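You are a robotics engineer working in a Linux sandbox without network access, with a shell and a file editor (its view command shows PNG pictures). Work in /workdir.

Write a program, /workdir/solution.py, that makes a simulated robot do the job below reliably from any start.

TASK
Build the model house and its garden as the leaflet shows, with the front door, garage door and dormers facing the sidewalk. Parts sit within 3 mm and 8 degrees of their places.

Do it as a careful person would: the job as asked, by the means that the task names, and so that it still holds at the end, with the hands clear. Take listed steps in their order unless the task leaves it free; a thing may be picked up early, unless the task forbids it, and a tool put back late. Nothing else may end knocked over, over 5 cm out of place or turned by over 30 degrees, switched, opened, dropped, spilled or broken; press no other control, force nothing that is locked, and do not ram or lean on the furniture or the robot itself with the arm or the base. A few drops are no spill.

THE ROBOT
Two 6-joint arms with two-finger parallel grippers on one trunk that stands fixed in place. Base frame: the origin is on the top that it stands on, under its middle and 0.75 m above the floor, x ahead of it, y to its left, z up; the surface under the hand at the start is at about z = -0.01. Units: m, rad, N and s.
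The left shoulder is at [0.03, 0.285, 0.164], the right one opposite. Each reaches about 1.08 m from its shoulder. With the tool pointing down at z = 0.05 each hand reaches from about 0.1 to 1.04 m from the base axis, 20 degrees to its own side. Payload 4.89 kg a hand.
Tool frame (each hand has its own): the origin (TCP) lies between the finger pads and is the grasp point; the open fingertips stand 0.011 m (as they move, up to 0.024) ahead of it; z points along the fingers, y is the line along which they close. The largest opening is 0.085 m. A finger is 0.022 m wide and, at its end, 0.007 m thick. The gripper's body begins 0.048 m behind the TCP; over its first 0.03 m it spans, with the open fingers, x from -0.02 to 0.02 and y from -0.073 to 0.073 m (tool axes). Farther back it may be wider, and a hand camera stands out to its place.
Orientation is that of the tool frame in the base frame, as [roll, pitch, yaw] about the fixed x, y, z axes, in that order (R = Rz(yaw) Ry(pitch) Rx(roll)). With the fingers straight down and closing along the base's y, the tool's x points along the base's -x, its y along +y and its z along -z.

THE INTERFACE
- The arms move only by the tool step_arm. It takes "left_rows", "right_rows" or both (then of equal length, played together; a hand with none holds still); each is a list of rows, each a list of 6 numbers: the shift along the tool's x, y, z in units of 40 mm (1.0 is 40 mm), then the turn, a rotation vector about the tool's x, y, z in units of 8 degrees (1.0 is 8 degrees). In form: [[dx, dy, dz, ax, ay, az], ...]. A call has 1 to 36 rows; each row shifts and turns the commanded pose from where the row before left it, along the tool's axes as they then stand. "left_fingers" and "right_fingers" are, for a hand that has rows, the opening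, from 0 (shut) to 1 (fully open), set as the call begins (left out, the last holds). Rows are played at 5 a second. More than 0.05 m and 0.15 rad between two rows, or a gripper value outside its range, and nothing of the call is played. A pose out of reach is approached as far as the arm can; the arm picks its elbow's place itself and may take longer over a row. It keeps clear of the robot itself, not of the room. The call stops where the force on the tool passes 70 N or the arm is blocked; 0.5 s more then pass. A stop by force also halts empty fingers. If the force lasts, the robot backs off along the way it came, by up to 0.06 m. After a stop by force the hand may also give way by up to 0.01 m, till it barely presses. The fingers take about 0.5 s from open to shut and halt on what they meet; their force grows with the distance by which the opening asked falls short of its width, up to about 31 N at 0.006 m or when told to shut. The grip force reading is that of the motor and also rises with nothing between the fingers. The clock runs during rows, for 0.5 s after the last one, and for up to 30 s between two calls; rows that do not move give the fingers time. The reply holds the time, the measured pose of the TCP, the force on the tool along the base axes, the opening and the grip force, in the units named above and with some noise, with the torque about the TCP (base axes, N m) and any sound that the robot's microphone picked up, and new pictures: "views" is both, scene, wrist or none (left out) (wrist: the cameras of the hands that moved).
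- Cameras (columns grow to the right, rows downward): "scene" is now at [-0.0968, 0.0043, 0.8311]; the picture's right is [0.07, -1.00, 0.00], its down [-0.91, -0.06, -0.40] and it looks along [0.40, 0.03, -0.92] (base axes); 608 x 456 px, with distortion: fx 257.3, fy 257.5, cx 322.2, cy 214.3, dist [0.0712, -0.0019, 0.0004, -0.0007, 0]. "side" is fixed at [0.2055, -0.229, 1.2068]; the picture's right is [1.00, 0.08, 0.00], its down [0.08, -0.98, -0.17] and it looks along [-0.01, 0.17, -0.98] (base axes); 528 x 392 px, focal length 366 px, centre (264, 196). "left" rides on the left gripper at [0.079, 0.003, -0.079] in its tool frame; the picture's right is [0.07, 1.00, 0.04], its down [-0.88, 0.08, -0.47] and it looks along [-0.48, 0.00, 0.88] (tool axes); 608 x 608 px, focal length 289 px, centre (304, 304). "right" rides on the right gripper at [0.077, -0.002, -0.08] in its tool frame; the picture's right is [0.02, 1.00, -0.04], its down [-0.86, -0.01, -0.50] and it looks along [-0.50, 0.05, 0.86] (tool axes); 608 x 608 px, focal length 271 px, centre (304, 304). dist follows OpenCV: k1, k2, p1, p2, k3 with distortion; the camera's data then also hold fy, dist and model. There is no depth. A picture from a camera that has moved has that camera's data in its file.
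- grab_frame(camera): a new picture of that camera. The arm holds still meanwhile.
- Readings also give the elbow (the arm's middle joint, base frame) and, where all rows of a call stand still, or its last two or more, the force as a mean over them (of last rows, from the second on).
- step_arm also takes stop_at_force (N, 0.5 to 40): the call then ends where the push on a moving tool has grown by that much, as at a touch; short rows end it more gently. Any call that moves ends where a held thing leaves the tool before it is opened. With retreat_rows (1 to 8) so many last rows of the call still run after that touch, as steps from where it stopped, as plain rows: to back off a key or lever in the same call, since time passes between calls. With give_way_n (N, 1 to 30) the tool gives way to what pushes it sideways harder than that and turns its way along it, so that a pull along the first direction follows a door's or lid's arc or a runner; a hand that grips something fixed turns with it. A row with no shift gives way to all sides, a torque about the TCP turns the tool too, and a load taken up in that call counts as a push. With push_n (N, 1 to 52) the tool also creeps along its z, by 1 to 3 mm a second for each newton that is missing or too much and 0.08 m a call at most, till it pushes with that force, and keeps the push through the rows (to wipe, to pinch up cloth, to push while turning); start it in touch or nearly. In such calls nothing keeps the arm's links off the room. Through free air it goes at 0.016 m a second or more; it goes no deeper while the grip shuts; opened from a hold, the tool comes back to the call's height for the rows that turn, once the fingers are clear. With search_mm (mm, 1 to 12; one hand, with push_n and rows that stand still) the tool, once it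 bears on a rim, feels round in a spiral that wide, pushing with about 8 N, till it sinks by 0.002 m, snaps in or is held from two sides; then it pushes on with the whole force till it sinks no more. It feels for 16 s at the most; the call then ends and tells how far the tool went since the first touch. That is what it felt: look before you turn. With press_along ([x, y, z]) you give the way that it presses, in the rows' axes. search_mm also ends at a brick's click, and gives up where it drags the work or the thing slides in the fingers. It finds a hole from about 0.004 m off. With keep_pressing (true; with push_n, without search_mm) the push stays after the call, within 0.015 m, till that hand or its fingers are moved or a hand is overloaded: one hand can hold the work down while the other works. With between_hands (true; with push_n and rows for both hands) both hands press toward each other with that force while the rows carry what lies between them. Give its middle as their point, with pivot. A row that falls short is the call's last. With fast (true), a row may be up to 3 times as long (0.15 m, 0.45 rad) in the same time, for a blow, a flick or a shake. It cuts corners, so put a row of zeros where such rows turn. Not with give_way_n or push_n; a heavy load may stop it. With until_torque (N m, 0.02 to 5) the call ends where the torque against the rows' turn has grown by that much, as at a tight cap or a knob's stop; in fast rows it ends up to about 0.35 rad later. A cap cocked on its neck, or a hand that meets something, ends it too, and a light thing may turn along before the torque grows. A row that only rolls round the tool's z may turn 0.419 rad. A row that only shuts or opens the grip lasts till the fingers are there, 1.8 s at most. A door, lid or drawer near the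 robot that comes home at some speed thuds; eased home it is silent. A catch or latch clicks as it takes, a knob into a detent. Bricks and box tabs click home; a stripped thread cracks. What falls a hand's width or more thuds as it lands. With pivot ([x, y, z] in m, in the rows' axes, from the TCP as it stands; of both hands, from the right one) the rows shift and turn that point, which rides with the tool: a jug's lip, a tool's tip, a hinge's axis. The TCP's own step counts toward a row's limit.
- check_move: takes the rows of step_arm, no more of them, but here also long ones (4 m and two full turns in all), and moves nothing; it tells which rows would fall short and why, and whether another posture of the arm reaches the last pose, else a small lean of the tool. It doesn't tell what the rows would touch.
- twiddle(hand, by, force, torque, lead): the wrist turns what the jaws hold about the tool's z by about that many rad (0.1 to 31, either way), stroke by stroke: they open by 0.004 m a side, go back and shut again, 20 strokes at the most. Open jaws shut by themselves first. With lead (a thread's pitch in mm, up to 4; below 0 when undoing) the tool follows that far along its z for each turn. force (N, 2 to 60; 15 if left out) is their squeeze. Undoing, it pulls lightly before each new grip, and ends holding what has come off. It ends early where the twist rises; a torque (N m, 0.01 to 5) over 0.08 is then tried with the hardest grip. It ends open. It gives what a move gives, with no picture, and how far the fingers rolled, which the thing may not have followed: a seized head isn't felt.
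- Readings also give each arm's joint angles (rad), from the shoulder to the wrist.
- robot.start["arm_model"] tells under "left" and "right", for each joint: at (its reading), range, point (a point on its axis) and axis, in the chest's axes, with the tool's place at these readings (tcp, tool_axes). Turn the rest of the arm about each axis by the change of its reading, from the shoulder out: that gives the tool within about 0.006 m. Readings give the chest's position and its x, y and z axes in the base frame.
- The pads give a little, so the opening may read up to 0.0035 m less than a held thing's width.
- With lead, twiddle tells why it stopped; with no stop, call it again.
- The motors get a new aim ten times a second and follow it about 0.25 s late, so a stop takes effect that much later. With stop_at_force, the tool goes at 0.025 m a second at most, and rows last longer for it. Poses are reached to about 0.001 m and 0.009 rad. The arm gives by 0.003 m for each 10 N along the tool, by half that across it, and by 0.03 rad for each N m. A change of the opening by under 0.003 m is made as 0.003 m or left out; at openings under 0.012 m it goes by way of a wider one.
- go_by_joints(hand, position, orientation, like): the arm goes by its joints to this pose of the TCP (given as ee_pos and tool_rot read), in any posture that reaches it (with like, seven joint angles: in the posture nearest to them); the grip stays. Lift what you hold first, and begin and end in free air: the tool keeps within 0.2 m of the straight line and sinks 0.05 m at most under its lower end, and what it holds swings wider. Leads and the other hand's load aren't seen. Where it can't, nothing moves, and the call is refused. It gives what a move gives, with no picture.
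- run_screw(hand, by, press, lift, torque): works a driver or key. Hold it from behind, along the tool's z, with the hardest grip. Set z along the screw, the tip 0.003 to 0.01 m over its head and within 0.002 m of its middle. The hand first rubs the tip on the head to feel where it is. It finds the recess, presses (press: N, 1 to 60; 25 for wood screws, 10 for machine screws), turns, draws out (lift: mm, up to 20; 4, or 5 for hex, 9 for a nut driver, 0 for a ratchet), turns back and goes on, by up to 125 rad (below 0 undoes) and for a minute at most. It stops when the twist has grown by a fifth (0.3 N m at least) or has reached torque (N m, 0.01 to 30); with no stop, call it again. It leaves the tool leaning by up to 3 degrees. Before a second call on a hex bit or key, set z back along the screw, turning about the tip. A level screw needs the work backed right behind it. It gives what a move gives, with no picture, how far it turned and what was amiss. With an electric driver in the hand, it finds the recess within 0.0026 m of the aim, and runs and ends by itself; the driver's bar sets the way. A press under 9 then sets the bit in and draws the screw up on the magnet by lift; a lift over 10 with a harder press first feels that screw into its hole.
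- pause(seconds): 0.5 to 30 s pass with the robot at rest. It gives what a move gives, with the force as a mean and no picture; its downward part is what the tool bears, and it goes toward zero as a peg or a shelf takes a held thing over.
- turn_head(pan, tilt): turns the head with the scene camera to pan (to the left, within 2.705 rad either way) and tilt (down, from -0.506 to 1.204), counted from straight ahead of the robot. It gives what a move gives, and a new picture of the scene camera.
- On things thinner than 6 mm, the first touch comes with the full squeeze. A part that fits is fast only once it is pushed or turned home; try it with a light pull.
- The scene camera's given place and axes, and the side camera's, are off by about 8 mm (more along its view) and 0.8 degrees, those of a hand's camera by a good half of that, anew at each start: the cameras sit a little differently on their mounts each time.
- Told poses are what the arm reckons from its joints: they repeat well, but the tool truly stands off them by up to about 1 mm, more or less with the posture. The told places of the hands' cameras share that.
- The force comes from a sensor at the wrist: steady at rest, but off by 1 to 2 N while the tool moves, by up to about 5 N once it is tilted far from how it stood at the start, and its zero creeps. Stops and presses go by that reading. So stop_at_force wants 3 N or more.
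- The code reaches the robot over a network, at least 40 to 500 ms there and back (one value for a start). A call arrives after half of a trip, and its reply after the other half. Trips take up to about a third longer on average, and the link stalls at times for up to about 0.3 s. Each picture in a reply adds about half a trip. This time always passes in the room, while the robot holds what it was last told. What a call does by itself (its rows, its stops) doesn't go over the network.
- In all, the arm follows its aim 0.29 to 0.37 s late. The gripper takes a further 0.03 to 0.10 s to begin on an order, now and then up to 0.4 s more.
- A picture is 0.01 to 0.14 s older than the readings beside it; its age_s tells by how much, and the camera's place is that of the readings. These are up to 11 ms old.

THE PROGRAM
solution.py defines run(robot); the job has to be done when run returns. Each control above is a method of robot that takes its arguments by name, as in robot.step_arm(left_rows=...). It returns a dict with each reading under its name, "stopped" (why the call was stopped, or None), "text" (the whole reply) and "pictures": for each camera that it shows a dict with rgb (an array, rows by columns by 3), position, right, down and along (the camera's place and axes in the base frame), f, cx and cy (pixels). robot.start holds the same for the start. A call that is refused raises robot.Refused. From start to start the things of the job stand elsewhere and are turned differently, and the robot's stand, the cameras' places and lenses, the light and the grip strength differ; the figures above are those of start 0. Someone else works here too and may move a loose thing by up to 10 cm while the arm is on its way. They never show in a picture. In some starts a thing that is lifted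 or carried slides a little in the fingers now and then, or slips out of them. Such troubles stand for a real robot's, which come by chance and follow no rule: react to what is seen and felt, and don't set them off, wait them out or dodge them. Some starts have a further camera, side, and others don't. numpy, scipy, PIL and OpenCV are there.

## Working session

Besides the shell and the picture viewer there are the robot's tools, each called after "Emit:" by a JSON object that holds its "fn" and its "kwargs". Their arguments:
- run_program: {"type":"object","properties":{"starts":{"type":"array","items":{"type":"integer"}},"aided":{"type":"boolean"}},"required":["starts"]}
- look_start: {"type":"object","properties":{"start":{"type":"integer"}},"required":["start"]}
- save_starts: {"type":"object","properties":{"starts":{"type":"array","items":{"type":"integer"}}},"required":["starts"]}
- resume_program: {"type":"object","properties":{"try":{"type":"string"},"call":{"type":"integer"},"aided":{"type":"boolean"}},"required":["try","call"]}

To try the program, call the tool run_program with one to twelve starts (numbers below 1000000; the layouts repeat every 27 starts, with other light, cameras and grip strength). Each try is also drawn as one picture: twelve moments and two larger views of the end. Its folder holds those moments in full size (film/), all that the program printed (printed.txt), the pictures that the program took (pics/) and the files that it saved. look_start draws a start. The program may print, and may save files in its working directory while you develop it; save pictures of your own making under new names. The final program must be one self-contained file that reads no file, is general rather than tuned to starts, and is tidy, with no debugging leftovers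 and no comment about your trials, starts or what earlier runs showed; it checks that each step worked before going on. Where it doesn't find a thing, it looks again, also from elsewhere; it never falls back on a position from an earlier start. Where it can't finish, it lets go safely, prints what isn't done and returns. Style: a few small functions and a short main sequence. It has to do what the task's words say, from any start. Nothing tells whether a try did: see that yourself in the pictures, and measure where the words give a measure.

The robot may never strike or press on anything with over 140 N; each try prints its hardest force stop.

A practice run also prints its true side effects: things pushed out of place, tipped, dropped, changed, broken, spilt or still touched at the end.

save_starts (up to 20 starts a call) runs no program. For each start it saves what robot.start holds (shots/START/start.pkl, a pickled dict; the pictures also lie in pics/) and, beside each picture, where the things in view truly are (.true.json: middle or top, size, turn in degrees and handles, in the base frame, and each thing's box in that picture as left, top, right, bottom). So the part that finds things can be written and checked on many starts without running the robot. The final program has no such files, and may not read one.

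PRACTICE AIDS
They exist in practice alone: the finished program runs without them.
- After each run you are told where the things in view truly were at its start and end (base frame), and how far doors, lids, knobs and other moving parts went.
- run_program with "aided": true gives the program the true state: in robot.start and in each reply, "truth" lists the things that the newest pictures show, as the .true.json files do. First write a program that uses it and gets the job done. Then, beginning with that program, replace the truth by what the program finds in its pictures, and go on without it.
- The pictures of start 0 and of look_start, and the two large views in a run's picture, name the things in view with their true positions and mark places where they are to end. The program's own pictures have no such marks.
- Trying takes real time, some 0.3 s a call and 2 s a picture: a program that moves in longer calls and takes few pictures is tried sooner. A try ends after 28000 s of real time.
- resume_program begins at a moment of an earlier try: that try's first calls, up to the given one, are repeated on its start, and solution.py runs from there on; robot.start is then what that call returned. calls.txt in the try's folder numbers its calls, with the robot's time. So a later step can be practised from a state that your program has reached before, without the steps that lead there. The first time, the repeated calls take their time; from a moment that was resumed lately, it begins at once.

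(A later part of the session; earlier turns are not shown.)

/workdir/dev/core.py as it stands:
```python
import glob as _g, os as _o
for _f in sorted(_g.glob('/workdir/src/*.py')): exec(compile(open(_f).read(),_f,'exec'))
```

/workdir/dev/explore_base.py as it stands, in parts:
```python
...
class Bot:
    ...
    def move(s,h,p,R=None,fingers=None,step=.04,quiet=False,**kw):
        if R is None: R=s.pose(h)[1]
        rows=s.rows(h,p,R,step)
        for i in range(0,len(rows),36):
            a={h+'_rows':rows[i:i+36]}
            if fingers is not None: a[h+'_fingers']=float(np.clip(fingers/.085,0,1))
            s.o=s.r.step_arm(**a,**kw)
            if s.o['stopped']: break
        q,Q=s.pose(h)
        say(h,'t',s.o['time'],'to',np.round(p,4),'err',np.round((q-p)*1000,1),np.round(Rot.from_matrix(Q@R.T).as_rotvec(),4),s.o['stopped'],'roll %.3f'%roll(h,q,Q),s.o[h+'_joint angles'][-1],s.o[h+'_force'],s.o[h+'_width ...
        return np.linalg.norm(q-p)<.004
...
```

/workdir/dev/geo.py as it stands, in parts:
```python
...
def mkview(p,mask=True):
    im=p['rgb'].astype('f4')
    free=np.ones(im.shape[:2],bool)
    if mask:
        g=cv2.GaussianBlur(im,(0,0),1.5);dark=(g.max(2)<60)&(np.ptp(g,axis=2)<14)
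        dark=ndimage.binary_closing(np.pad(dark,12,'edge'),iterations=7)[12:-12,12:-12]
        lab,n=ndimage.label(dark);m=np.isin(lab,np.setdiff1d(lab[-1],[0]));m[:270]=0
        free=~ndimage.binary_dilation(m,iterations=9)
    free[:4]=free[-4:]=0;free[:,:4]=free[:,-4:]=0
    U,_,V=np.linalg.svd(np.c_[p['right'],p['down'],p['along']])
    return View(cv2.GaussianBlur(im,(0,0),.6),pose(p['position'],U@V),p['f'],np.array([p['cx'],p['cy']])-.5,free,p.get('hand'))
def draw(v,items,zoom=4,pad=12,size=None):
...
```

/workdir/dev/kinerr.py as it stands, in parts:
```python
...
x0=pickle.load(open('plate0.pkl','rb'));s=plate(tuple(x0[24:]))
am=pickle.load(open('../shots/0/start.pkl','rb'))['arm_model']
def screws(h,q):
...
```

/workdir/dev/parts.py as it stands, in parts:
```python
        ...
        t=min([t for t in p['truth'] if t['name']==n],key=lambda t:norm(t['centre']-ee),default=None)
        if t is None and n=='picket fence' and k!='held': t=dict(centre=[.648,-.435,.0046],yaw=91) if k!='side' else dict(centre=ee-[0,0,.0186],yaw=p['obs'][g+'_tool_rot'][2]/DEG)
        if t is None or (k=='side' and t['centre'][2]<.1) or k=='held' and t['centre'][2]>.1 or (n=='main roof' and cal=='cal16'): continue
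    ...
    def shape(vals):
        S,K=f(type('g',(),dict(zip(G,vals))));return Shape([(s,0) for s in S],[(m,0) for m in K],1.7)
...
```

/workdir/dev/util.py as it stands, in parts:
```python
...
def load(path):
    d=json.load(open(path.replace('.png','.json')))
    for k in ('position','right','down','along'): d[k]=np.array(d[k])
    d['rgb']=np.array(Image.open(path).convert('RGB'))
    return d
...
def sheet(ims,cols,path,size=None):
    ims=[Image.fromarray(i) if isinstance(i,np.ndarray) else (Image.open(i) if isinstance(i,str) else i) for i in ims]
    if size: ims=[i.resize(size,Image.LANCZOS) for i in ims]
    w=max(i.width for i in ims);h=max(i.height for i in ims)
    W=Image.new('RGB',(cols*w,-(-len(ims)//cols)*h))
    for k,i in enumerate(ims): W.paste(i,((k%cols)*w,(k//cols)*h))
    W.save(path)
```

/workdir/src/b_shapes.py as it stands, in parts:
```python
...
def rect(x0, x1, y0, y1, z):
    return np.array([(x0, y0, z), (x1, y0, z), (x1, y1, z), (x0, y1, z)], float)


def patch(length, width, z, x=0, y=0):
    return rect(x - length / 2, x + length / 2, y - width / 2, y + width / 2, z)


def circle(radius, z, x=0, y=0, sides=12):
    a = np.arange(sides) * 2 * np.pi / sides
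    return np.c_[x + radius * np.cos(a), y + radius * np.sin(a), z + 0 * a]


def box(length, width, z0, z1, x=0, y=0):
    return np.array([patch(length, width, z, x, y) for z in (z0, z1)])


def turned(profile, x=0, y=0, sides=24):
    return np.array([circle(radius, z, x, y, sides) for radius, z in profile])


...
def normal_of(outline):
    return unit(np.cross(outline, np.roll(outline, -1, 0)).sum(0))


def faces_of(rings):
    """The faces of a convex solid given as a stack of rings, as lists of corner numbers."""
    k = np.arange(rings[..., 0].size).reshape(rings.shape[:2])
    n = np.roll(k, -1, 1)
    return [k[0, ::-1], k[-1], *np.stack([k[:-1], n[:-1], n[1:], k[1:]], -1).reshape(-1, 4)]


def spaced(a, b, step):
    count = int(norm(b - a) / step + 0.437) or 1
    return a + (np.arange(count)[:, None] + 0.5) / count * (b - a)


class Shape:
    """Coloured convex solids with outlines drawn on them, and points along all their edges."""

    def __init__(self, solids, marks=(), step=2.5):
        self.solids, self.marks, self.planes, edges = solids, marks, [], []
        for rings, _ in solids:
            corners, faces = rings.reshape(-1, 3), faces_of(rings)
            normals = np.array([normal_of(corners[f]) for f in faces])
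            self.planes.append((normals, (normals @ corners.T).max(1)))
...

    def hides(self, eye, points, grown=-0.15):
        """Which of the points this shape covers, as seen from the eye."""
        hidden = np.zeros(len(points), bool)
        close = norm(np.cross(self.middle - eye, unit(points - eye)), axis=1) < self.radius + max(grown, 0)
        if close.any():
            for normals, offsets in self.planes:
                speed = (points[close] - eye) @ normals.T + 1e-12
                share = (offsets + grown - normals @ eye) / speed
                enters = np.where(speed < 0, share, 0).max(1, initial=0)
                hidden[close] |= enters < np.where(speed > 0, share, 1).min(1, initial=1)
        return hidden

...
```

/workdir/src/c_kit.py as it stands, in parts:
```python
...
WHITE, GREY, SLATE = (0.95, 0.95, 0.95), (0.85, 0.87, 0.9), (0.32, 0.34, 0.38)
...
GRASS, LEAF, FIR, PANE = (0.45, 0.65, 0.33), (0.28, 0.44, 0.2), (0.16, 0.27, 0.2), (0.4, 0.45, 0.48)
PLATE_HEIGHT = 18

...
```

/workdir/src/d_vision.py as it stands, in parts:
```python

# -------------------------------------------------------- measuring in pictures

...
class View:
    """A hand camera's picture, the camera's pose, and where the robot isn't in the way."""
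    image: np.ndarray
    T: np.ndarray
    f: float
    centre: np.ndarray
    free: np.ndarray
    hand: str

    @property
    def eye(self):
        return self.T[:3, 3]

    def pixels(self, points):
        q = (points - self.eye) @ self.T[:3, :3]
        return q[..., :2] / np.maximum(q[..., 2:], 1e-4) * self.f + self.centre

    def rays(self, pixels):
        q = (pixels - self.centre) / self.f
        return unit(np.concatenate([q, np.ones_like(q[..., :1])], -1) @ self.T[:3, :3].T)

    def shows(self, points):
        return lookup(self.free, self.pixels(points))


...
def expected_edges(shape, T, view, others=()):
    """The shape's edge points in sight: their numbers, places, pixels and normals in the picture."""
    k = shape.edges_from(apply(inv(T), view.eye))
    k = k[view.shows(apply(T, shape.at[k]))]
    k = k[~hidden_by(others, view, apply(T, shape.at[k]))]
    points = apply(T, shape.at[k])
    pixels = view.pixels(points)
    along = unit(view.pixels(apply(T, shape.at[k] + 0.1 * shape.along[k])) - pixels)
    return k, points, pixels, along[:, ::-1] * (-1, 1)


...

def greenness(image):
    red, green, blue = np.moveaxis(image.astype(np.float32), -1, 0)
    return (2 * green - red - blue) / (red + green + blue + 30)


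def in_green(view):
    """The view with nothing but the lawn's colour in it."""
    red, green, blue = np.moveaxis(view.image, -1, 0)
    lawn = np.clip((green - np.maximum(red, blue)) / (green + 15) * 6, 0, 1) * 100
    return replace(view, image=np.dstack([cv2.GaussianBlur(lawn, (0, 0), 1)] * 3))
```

View /workdir/view/a.png

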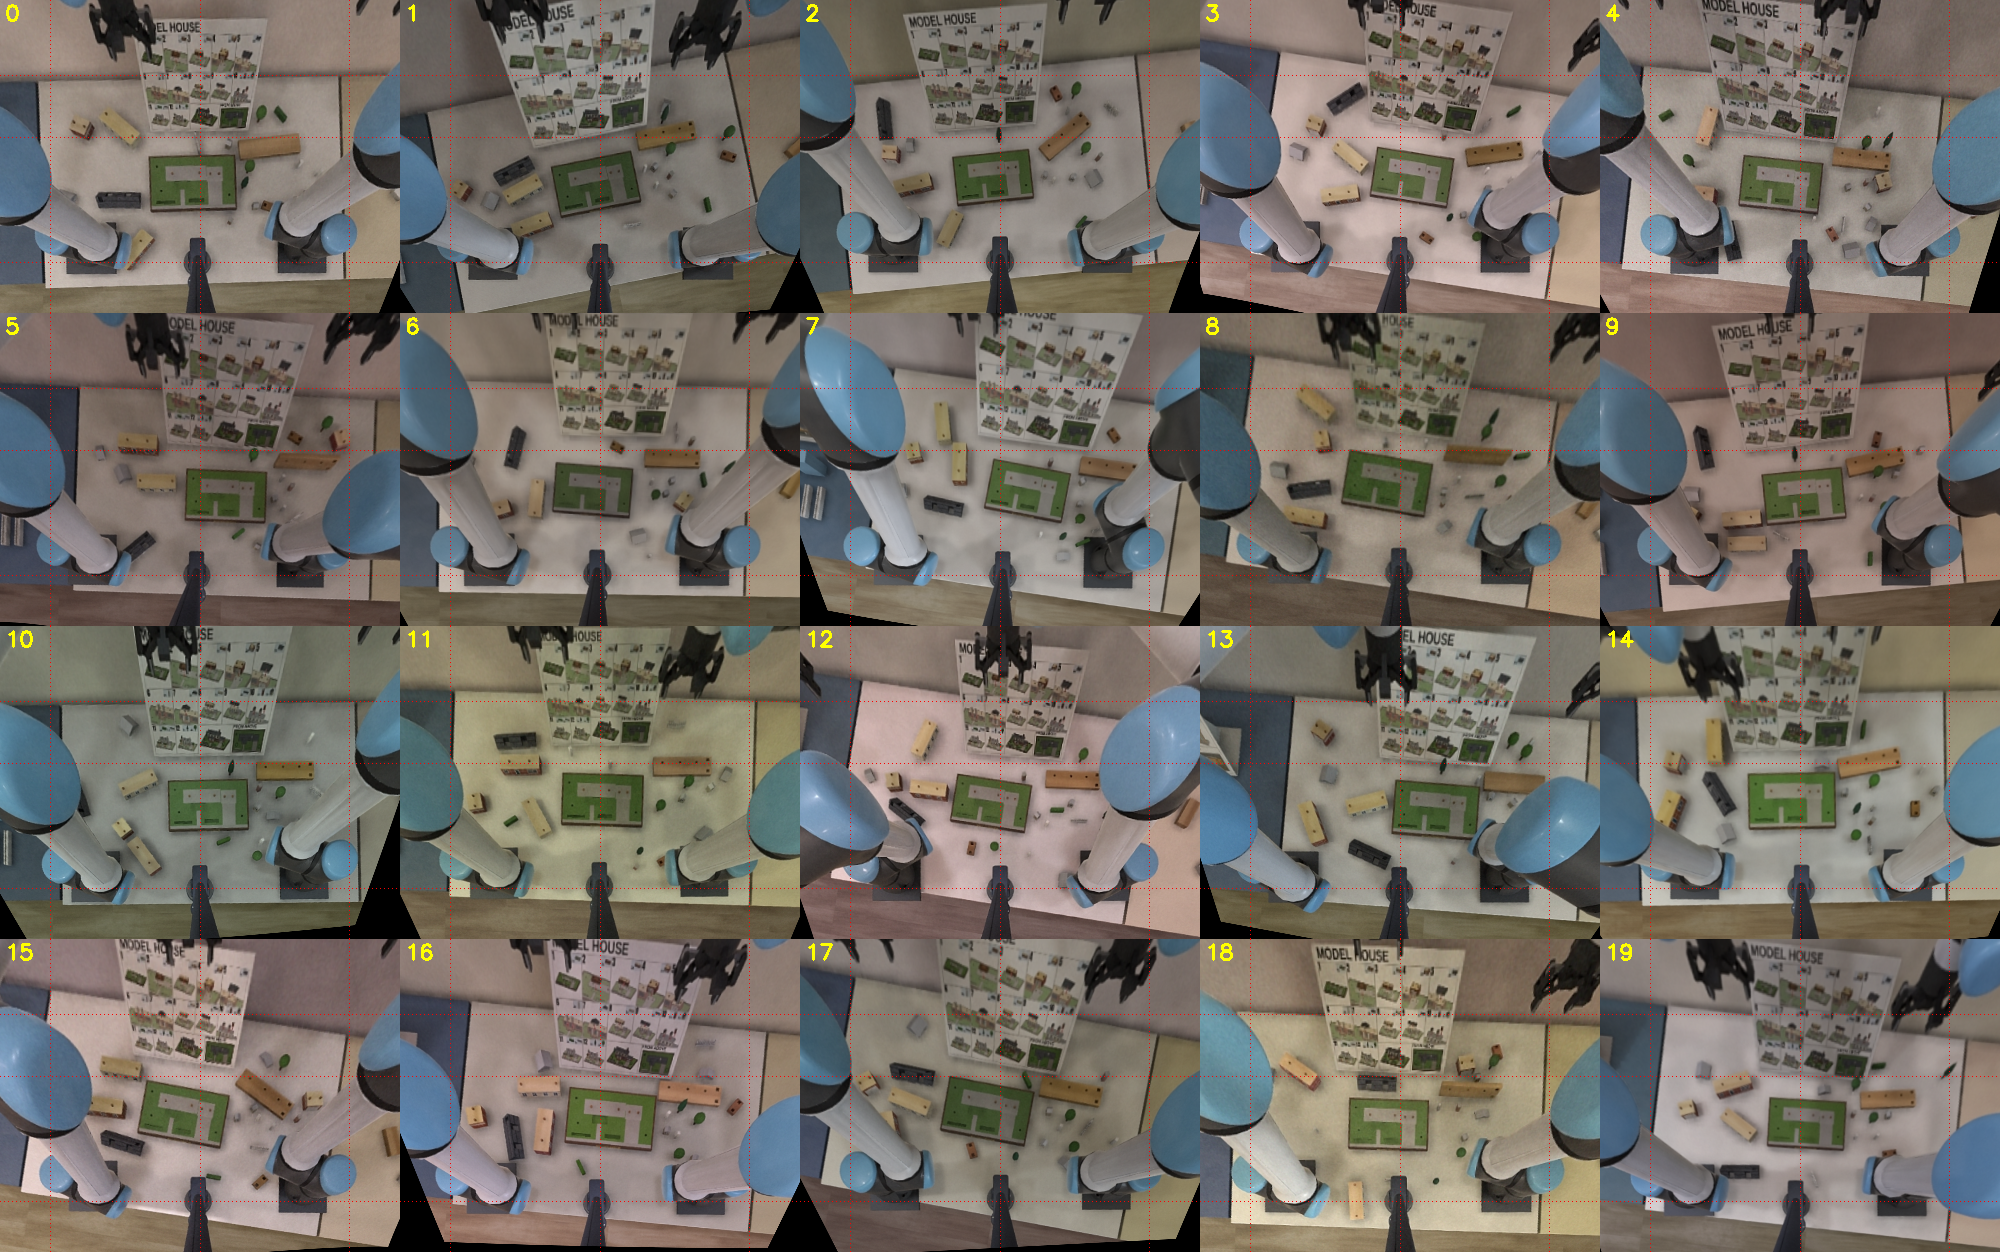

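```bash
cd /workdir
cat > src/a_geometry.py <<'E'
"""Builds the model house and its garden, step by step as in the leaflet."""
from dataclasses import dataclass, replace
from functools import cache
from itertools import pairwise, product

import cv2
import numpy as np
from scipy import ndimage
from scipy.spatial import ConvexHull, KDTree
from scipy.spatial.transform import Rotation


class Setback(Exception):
    """A move or a check didn't turn out as it should."""


# ------------------------------------------------------------------ geometry

X, Y, Z = np.eye(3)
DEG = np.pi / 180
DOWN = np.diag([-1.0, 1.0, -1.0])
norm, inv = np.linalg.norm, np.linalg.inv


def unit(v):
    return v / np.maximum(norm(v, axis=-1, keepdims=True), 1e-12)


def dot(a, b):
    return np.einsum("...i,...i", a, b)


def pose(place=(0, 0, 0), axes=np.eye(3)):
    """A 4 x 4 pose, or one for each of many places."""
    T = np.zeros(np.shape(place)[:-1] + (4, 4))
    T[..., :3, :3], T[..., :3, 3], T[..., 3, 3] = axes, place, 1
    return T


def place_of(T):
    return T[..., :3, 3]


def axes_of(T):
    """The rotation of a pose that may also hold a scale."""
    return unit(T[..., :3, :3])


def turn(vector):
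    return Rotation.from_rotvec(vector).as_matrix()


def turn_of(T):
    return Rotation.from_matrix(axes_of(T)).as_rotvec()


def heading(angle):
    return np.stack([np.cos(angle), np.sin(angle), 0 * angle], -1)


def apply(T, points):
    """The points, given in the frame of a pose (or of each of many), in the frame around it."""
    turned_points = np.asarray(points, float) @ np.swapaxes(T[..., :3, :3], -1, -2)
    return turned_points + (T[:, None, :3, 3] if T.ndim == 3 else T[:3, 3])


def raised(T, height):
    return pose(np.multiply.outer(height, Z)) @ T


def nudge(step, about=(0, 0, 0)):
    """The motion that turns by step[3:6] about a point and shifts by step[:3]."""
    R = turn(step[3:6])
    return pose(step[:3] + (about - R @ about), R)
E
python3 - <<'E'
import re
s=open('/workdir/src/b_shapes.py').read()
i=s.index('class Shape:');j=s.index('    def hides(')
s=s[:i]+'''def sides_of(outline):
    return zip(outline, np.roll(outline, -1, 0))


def spread_over(face, step):
    middle, rows = face.mean(0), []
    for a, b in sides_of(face - middle):
        count = int(norm(np.cross(a, unit(b - a))) / step) + 1
        rows += [spaced(t * a, t * b, step) for t in (np.arange(count) + 0.5) / count]
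    return middle + np.vstack(rows)


def within(outline, points):
    normal, a = normal_of(outline), outline - points[:, None]
    b = np.roll(a, -1, 1)
    return (abs(a[:, 0] @ normal) < 0.2) & (np.arctan2(np.cross(a, b) @ normal, dot(a, b)).sum(1) > 3)


class Shape:
    """Coloured convex solids with marks drawn on them, and points along their edges and on their skin."""

    def __init__(self, solids, marks=(), step=2.5):
        self.planes, edges, skin = [], [], []
        for rings, colour in solids:
            corners, faces = rings.reshape(-1, 3), faces_of(rings)
            normals = np.array([normal_of(corners[f]) for f in faces])
            self.planes.append((normals, (normals @ corners.T).max(1)))
            beside = {ends: n for f, n in zip(faces, normals) for ends in sides_of(f)}
            edges += [(corners[a], corners[b], n, beside[b, a]) for (a, b), n in beside.items() if a < b]
            skin += [(p, n, colour) for f, n in zip(faces, normals) for p in spread_over(corners[f], step)]
        self.skin, self.outward, self.colours = np.transpose(skin, (1, 0, 2))
        for outline, colour in marks:
            edges += [(a, b, *[normal_of(outline)] * 2) for a, b in sides_of(outline)]
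            self.colours[within(outline, self.skin)] = colour
        samples = [(p, unit(b - a), n, m) for a, b, n, m in edges for p in spaced(a, b, step)]
        self.edges, self.along, self.left, self.right = np.transpose(samples, (1, 0, 2))
        bend = dot(self.left, self.right)
        self.sharp = (bend < 0.72) | (bend > 1 - 1e-9)
        self.points = np.vstack([self.edges, self.skin])
        self.corners = np.vstack([rings.reshape(-1, 3) for rings, _ in solids])
        self.middle = (self.corners.min(0) + self.corners.max(0)) / 2
        self.radius = norm(self.corners - self.middle, axis=1).max()

'''+s[j:].replace('self.at','self.edges')
open('/workdir/src/b_shapes.py','w').write(s)
s=open('/workdir/src/d_vision.py').read().replace('shape.at','shape.edges')
s=s[:s.index('def greenness')]+s[s.index('def in_green'):]
s=s.replace('    hand: str\n','').replace("return self.T[:3, 3]","return place_of(self.T)")
open('/workdir/src/d_vision.py','w').write(s)
s=open('/workdir/src/c_kit.py').read()
s+='''
# Things to keep clear of, in true mm: the robot's post and stands, and the wall behind the table.
POST = Shape([(turned([(56, -15), (56, 50)]), SLATE), (box(105, 56, 50, 105, 20), SLATE),
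              (np.array([patch(44, 44, 100, -10), patch(44, 44, 850, -150)]), SLATE)], step=5)
STAND = Shape([(box(190, 190, -15, 10), SLATE), (turned([(78, 10), (78, 100)]), SLATE)], step=5)
WALL = Shape([(box(1600, 10, 0, 700, 0, 430), WHITE)], step=20)
LEAFLET = Shape([(np.array([rect(-188, 188, 0, 150, 0), rect(-188, 188, 145, 155, 222)]), WHITE)], step=6)
'''
open('/workdir/src/c_kit.py','w').write(s)
E
sed -i 's/,free,p.get(.hand.))/,free)/; s/s\.at\[/s.edges[/' dev/geo.py
cat > src/f_robot.py <<'E'


# ----------------------------------------------------------------- the robot
# Its links and hands are pictured as balls: x, y, z and radius.

OPEN = 0.085


def strung(a, b, radius, count):
    middles = np.linspace(a, b, count, axis=-2)
    return np.concatenate([middles, np.full_like(middles[..., :1], radius)], -1)


def stuffed(low, high, radius):
    """Balls that fill a box."""
    lines = [np.linspace(a + 0.8 * radius, b - 0.8 * radius, int((b - a) / (1.6 * radius) + 0.8))
             for a, b in zip(low, high)]
    return np.array(list(product(*lines, [radius])))


def fingertips(width):
    """How far the fingertips stand ahead of the TCP."""
    return np.sqrt(0.0575 ** 2 - (width / 2 - 0.0057) ** 2) - 0.033


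@cache
def hand_balls(width):
    y, z = 500 * width, 1000 * fingertips(width)
    finger = np.vstack([
        stuffed((-11, y, z - 3.2), (11, y + 7, z), 2), stuffed((-11, y, z - 22), (11, y + 7.2, z - 3), 4.5),
        stuffed((-11, y, z - 40), (11, y + 14, z - 21), 5), stuffed((-14, y, z - 57), (14, y + 32, z - 41), 9),
        *[strung((x, y + 7.5, z - 46), (x, 13, -77), 9, 5) for x in (-12, 12)],
        strung((0, y + 24, z - 54), (0, 54 + y / 6, -65 - y / 2), 14, 3)])
    body = [*[strung((0, side, -92), (0, side, -150), 36, 3) for side in (-10, 10)],
            strung((85, 0, -92), (45, 0, -125), 20, 3), strung((-50, -10, -105), (-50, 10, -105), 20, 2)]
    return np.vstack([finger, finger * (1, -1, 1, 1), *body]) / 1000


def placed(T, balls):
    middles = apply(T, balls[:, :3])
    return np.concatenate([middles, np.broadcast_to(balls[:, 3:], middles[..., :1].shape)], -1)


def gap_between(a, b):
    """The least gap between two sets of balls, for each of many postures."""
    p, q = a[..., :3], b[..., :3]
    squares = dot(p, p)[..., None] + dot(q, q)[..., None, :] - 2 * p @ np.swapaxes(q, -1, -2)
    return (np.sqrt(abs(squares)) - a[..., 3:] - b[..., None, :, 3]).min((-1, -2))


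def behind(balls, eye, rays, slack):
    """Which of the rays from the eye pass one of the balls within the slack."""
    sight, radius = balls[:, :3] - eye, balls[:, 3] + slack
    apart = norm(sight, axis=1) > radius + 0.015
    return (rays @ sight[apart].T > np.sqrt((dot(sight, sight) - radius ** 2)[apart])).any(-1)


def camera_pose(picture):
    axes = np.c_[picture["right"], picture["down"], picture["along"]]
    return pose(picture["position"], Rotation.from_matrix(axes).as_matrix())


class Arm:
    """One arm: its last readings, what it can reach, and its moves and pictures."""

    def __init__(self, robot, name):
        self.robot, self.name, self.other, self.held, self.hold = robot, name, None, None, None
        self.shoulder = np.add(robot.start["chest position"], robot.start["arm_model"][name]["point"][0])
        self.side = np.sign(self.shoulder[1])
        away = 140 * DEG * self.side
        self.parked = pose(self.shoulder + 0.48 * heading(away) + 0.19 * Z, turn(away * Z) @ DOWN)
        self.read(robot.start)
        self.mount = inv(self.T) @ camera_pose(robot.start["pictures"][name])
        self.lens, self.slack, self.white = np.eye(4), 0.008, None

    def read(self, reply):
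        name = self.name
        self.T = pose(reply[name + "_ee_pos"], Rotation.from_euler("xyz", reply[name + "_tool_rot"]).as_matrix())
        self.width, self.force = reply[name + "_width"], np.array(reply[name + "_force"])
        if self.held:
            self.held.T = self.T @ self.hold

    def wrist(self, place, z):
        """The wrist's middle, the direction of the elbow's axis and that of the wrist's second axis."""
        middle = place - 0.242 * z
        x, y, _ = np.moveaxis(middle - self.shoulder, -1, 0)
        across = heading(np.arctan2(y, x) + self.side * np.arcsin(np.minimum(0.134 / np.hypot(x, y), 1)) + 90 * DEG)
        return middle, across, unit(np.cross(z, across))

    def links(self, T):
        """The balls of base and upper arm, of the forearm and of the wrist, and whether T is in reach."""
        z, shoulder = T[..., :3, 2], self.shoulder + 0 * place_of(T)
        middle, across, axis = self.wrist(place_of(T), z)
        end, inward, ahead = middle - 0.1 * axis, -self.side * across, np.cross(across, Z)
        out, up = dot(end - shoulder, ahead), (end - shoulder)[..., 2]
        span = np.hypot(out, up)
        lean = np.arctan2(out, up) - np.arccos(np.clip((0.425 ** 2 - 0.392 ** 2 + span ** 2) / (0.85 * span), -1, 1))
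        elbow = shoulder + 0.425 * (np.sin(lean)[..., None] * ahead + np.cos(lean)[..., None] * Z)
        upper = [strung(shoulder - 0.14 * Z, shoulder + 0.02 * Z, 0.062, 5),
                 strung(shoulder + 0.04 * inward, shoulder + 0.158 * inward, 0.062, 4),
                 strung(shoulder + 0.138 * inward, elbow + 0.138 * inward, 0.053, 12)]
        fore = [strung(elbow + 0.027 * inward, elbow + 0.147 * inward, 0.06, 3),
                strung(elbow + 0.007 * inward, end - 0.127 * inward, 0.042, 10)]
        wrist = [strung(end - 0.147 * inward, end, 0.042, 5), strung(end, middle + 0.01 * axis, 0.042, 4),
                 strung(middle - 0.02 * z, middle + 0.1 * z, 0.042, 4)]
        reached = (span < 0.805) & (out > 0.05) & (dot(middle - shoulder, ahead) > 0.08)
        reached &= (abs(dot(z, across)) < 0.88) & (abs(self.bearings(T)[..., 6]) < 3)
        return *(np.concatenate(group, -2) for group in (upper, fore, wrist)), reached

    def balls(self, T):
        return np.concatenate([*self.links(T)[:3], placed(T, hand_balls(self.width))], -2)

    def can_take(self, poses, spare=0.0):
        """Which of the poses the arm reaches without coming close to itself or the other arm."""
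        upper, fore, wrist, fine = self.links(poses)
        hand = placed(poses, np.array([(0, 0, -0.11, 0.05), (0.085, 0, -0.092, 0.022), (-0.05, 0, -0.1, 0.025),
                                       *product([0], (-0.05, 0.05), (-0.075, -0.04, -0.005), [0.025])]))
        other = np.vstack(self.other.links(self.other.parked)[:2])
        for a, b, least in ((wrist, upper, 0.046), (hand, upper, 0.034), (hand, fore, 0.03),
                            (wrist, other, 0.035), (hand, other, 0.03), (fore, other, 0.035)):
            fine[fine] = gap_between(a[fine], b if b is other else b[fine]) > least + spare
        return fine

    def bearings(self, T):
        """A pose as angle, distance and height from the shoulder, direction of the fingers, and roll."""
        x, y, height = np.moveaxis(place_of(T) - self.shoulder, -1, 0)
        angle, z = np.arctan2(y, x), T[..., :3, 2]
        axis = self.wrist(place_of(T), z)[2]
        return np.stack([angle, np.hypot(x, y), height, dot(z, heading(angle)), dot(z, heading(angle + 90 * DEG)),
                         z[..., 2], np.arctan2(dot(axis, T[..., :3, 1]), -dot(axis, T[..., :3, 0]))], -1)

    def poses_at(self, bearings):
        angle, distance, height, out, aside, up, roll = bearings.T[..., None]
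        ahead = heading(angle[:, 0])
        place = self.shoulder + distance * ahead + height * Z
        z = unit(out * ahead + aside * np.cross(Z, ahead) + up * Z)
        axis = self.wrist(place, z)[2]
        x = -axis * np.cos(roll) - np.cross(z, axis) * np.sin(roll)
        return pose(place, np.stack([x, np.cross(z, x), z], -1))

    def way(self, stops, stride):
        """Poses at most a stride apart, from here through the stops, easing into each."""
        poses = [self.T]
        for a, b in pairwise(self.bearings(np.array([self.T, *stops]))):
            rough = self.poses_at(np.linspace(a, b, 21))
            hops = inv(rough[:-1]) @ rough[1:]
            count = int(20 * max(norm(place_of(hops), axis=1).max(), norm(turn_of(hops), axis=1).max() / 3) / stride) + 1
            shares = np.convolve(np.ones(count), (0.25, 0.5, 0.25)).cumsum() / count
            poses += list(self.poses_at(a + np.outer(shares, b - a)))
        return np.array(poses)

    def move(self, *stops, stride=0.047, opening=None, wait=0, **guards):
        """Moves through the stops, then stands for some rows; tells why the move was cut short, if it was."""
        poses = self.way(stops, stride)
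        rows = [[*place_of(hop) / 0.04, *turn_of(hop) / (8 * DEG)] for hop in inv(poses[:-1]) @ poses[1:]]
        rows = np.array(rows + [[0] * 6] * wait, float)
        if opening is not None:
            guards[self.name + "_fingers"] = float(np.clip(opening / OPEN, 0, 1))
        for first in range(0, len(rows), 36):
            reply = self.robot.step_arm(**{self.name + "_rows": rows[first:first + 36].tolist()}, **guards)
            self.read(reply)
            if reply["stopped"]:
                return reply["stopped"]
        return None

    def look(self):
        picture = self.robot.grab_frame(camera=self.name)["pictures"][self.name]
        image = cv2.GaussianBlur(picture["rgb"].astype(np.float32), (0, 0), 0.6)
        view = self.blank_view(picture, camera_pose(picture) @ self.lens, np.vstack([self.balls(self.T), self.other.balls(self.other.T)]))
        if self.white is None:
            self.white = np.percentile(image[view.free], 65, axis=0).astype(np.float32)
        return replace(view, image=image * (TABLE_SHADE / self.white))

    def blank_view(self, picture, T, balls):
        """A view from T that is free wherever the balls don't cover it."""
        view = View(None, T, picture["f"], np.array([picture["cx"], picture["cy"]]) - 0.5, None)
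        rows, columns = picture["rgb"].shape[:2]
        rays = view.rays(np.dstack(np.meshgrid(np.arange(0.5, columns, 2), np.arange(0.5, rows, 2))))
        slack = np.where(balls[:, 3] > 0.04, 0.016, self.slack)
        covered = np.array([behind(balls, view.eye, row, slack) for row in rays]).repeat(2, 0).repeat(2, 1)
        return replace(view, free=ndimage.binary_erosion(~covered[:rows, :columns], iterations=4))
E
sed -i 's/^PLATE_HEIGHT = 18/PLATE_HEIGHT, TABLE_SHADE = 18, 180/' src/c_kit.py
cd dev && cat > q.py <<'E'
import time;t=time.time()
from geo import *
print(time.time()-t,len(hand_balls(.085)))
class R: start=pickle.load(open('../shots/0/start.pkl','rb'))
A={h:Arm(R,h) for h in('left','right')};A['left'].other=A['right'];A['right'].other=A['left']
cal=pickle.load(open('cal0.pkl','rb'));A['left'].lens=nudge(cal[6:12]);A['right'].lens=nudge(cal[18:24])
L=pickle.load(open('../runs/005_start0/log.pkl','rb'));G=[p for p in pickle.load(open('../runs/004_start0/log.pkl','rb')) if p['tag'] in('gripper','post')]
P=[[p for p in L if p['tag']==t][0] for t in('porch deck:high','porch column:held','dormer:held','brick garage:held')]+G[:3]+G[-1:]
ims=[]
for p in P:
    for a in A.values(): a.read(p['obs']);a.slack=0
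    a=A[p['hand']];R.grab_frame=lambda camera:{'pictures':{camera:p}}
    t=time.time();v=a.look();print(time.time()-t)
    im=np.clip(v.image**.7*6,0,255).astype('u1');im[v.free^ndimage.binary_erosion(v.free)]=(255,0,0)
    for s,T in((POST,pose(axes=np.eye(3)*1e-3)),(STAND,pose((.06,-.42,0),np.eye(3)*1e-3)),(STAND,pose((.06,.42,0),np.eye(3)*1e-3))):
        for q in expected_edges(s,T,v)[2]: cv2.circle(im,tuple(q.astype(int)),1,(0,255,0),-1)
    if p['tag']=='gripper':
        for b in placed(a.other.T,hand_balls(a.other.width)):
            cv2.circle(im,tuple(v.pixels(b[:3]).astype(int)),int(b[3]/((b[:3]-v.eye)@v.T[:3,2])*v.f),(0,255,255),1)
    ims.append(im[::-1,::-1])
sheet(ims,3,'../view/a.png')
E
python3 q.py
```

```text
0.7196130752563477 131
0.04598665237426758
0.03964424133300781
0.038405418395996094
0.046286582946777344
0.03734898567199707
0.03721499443054199
0.037438154220581055
0.03739142417907715
```

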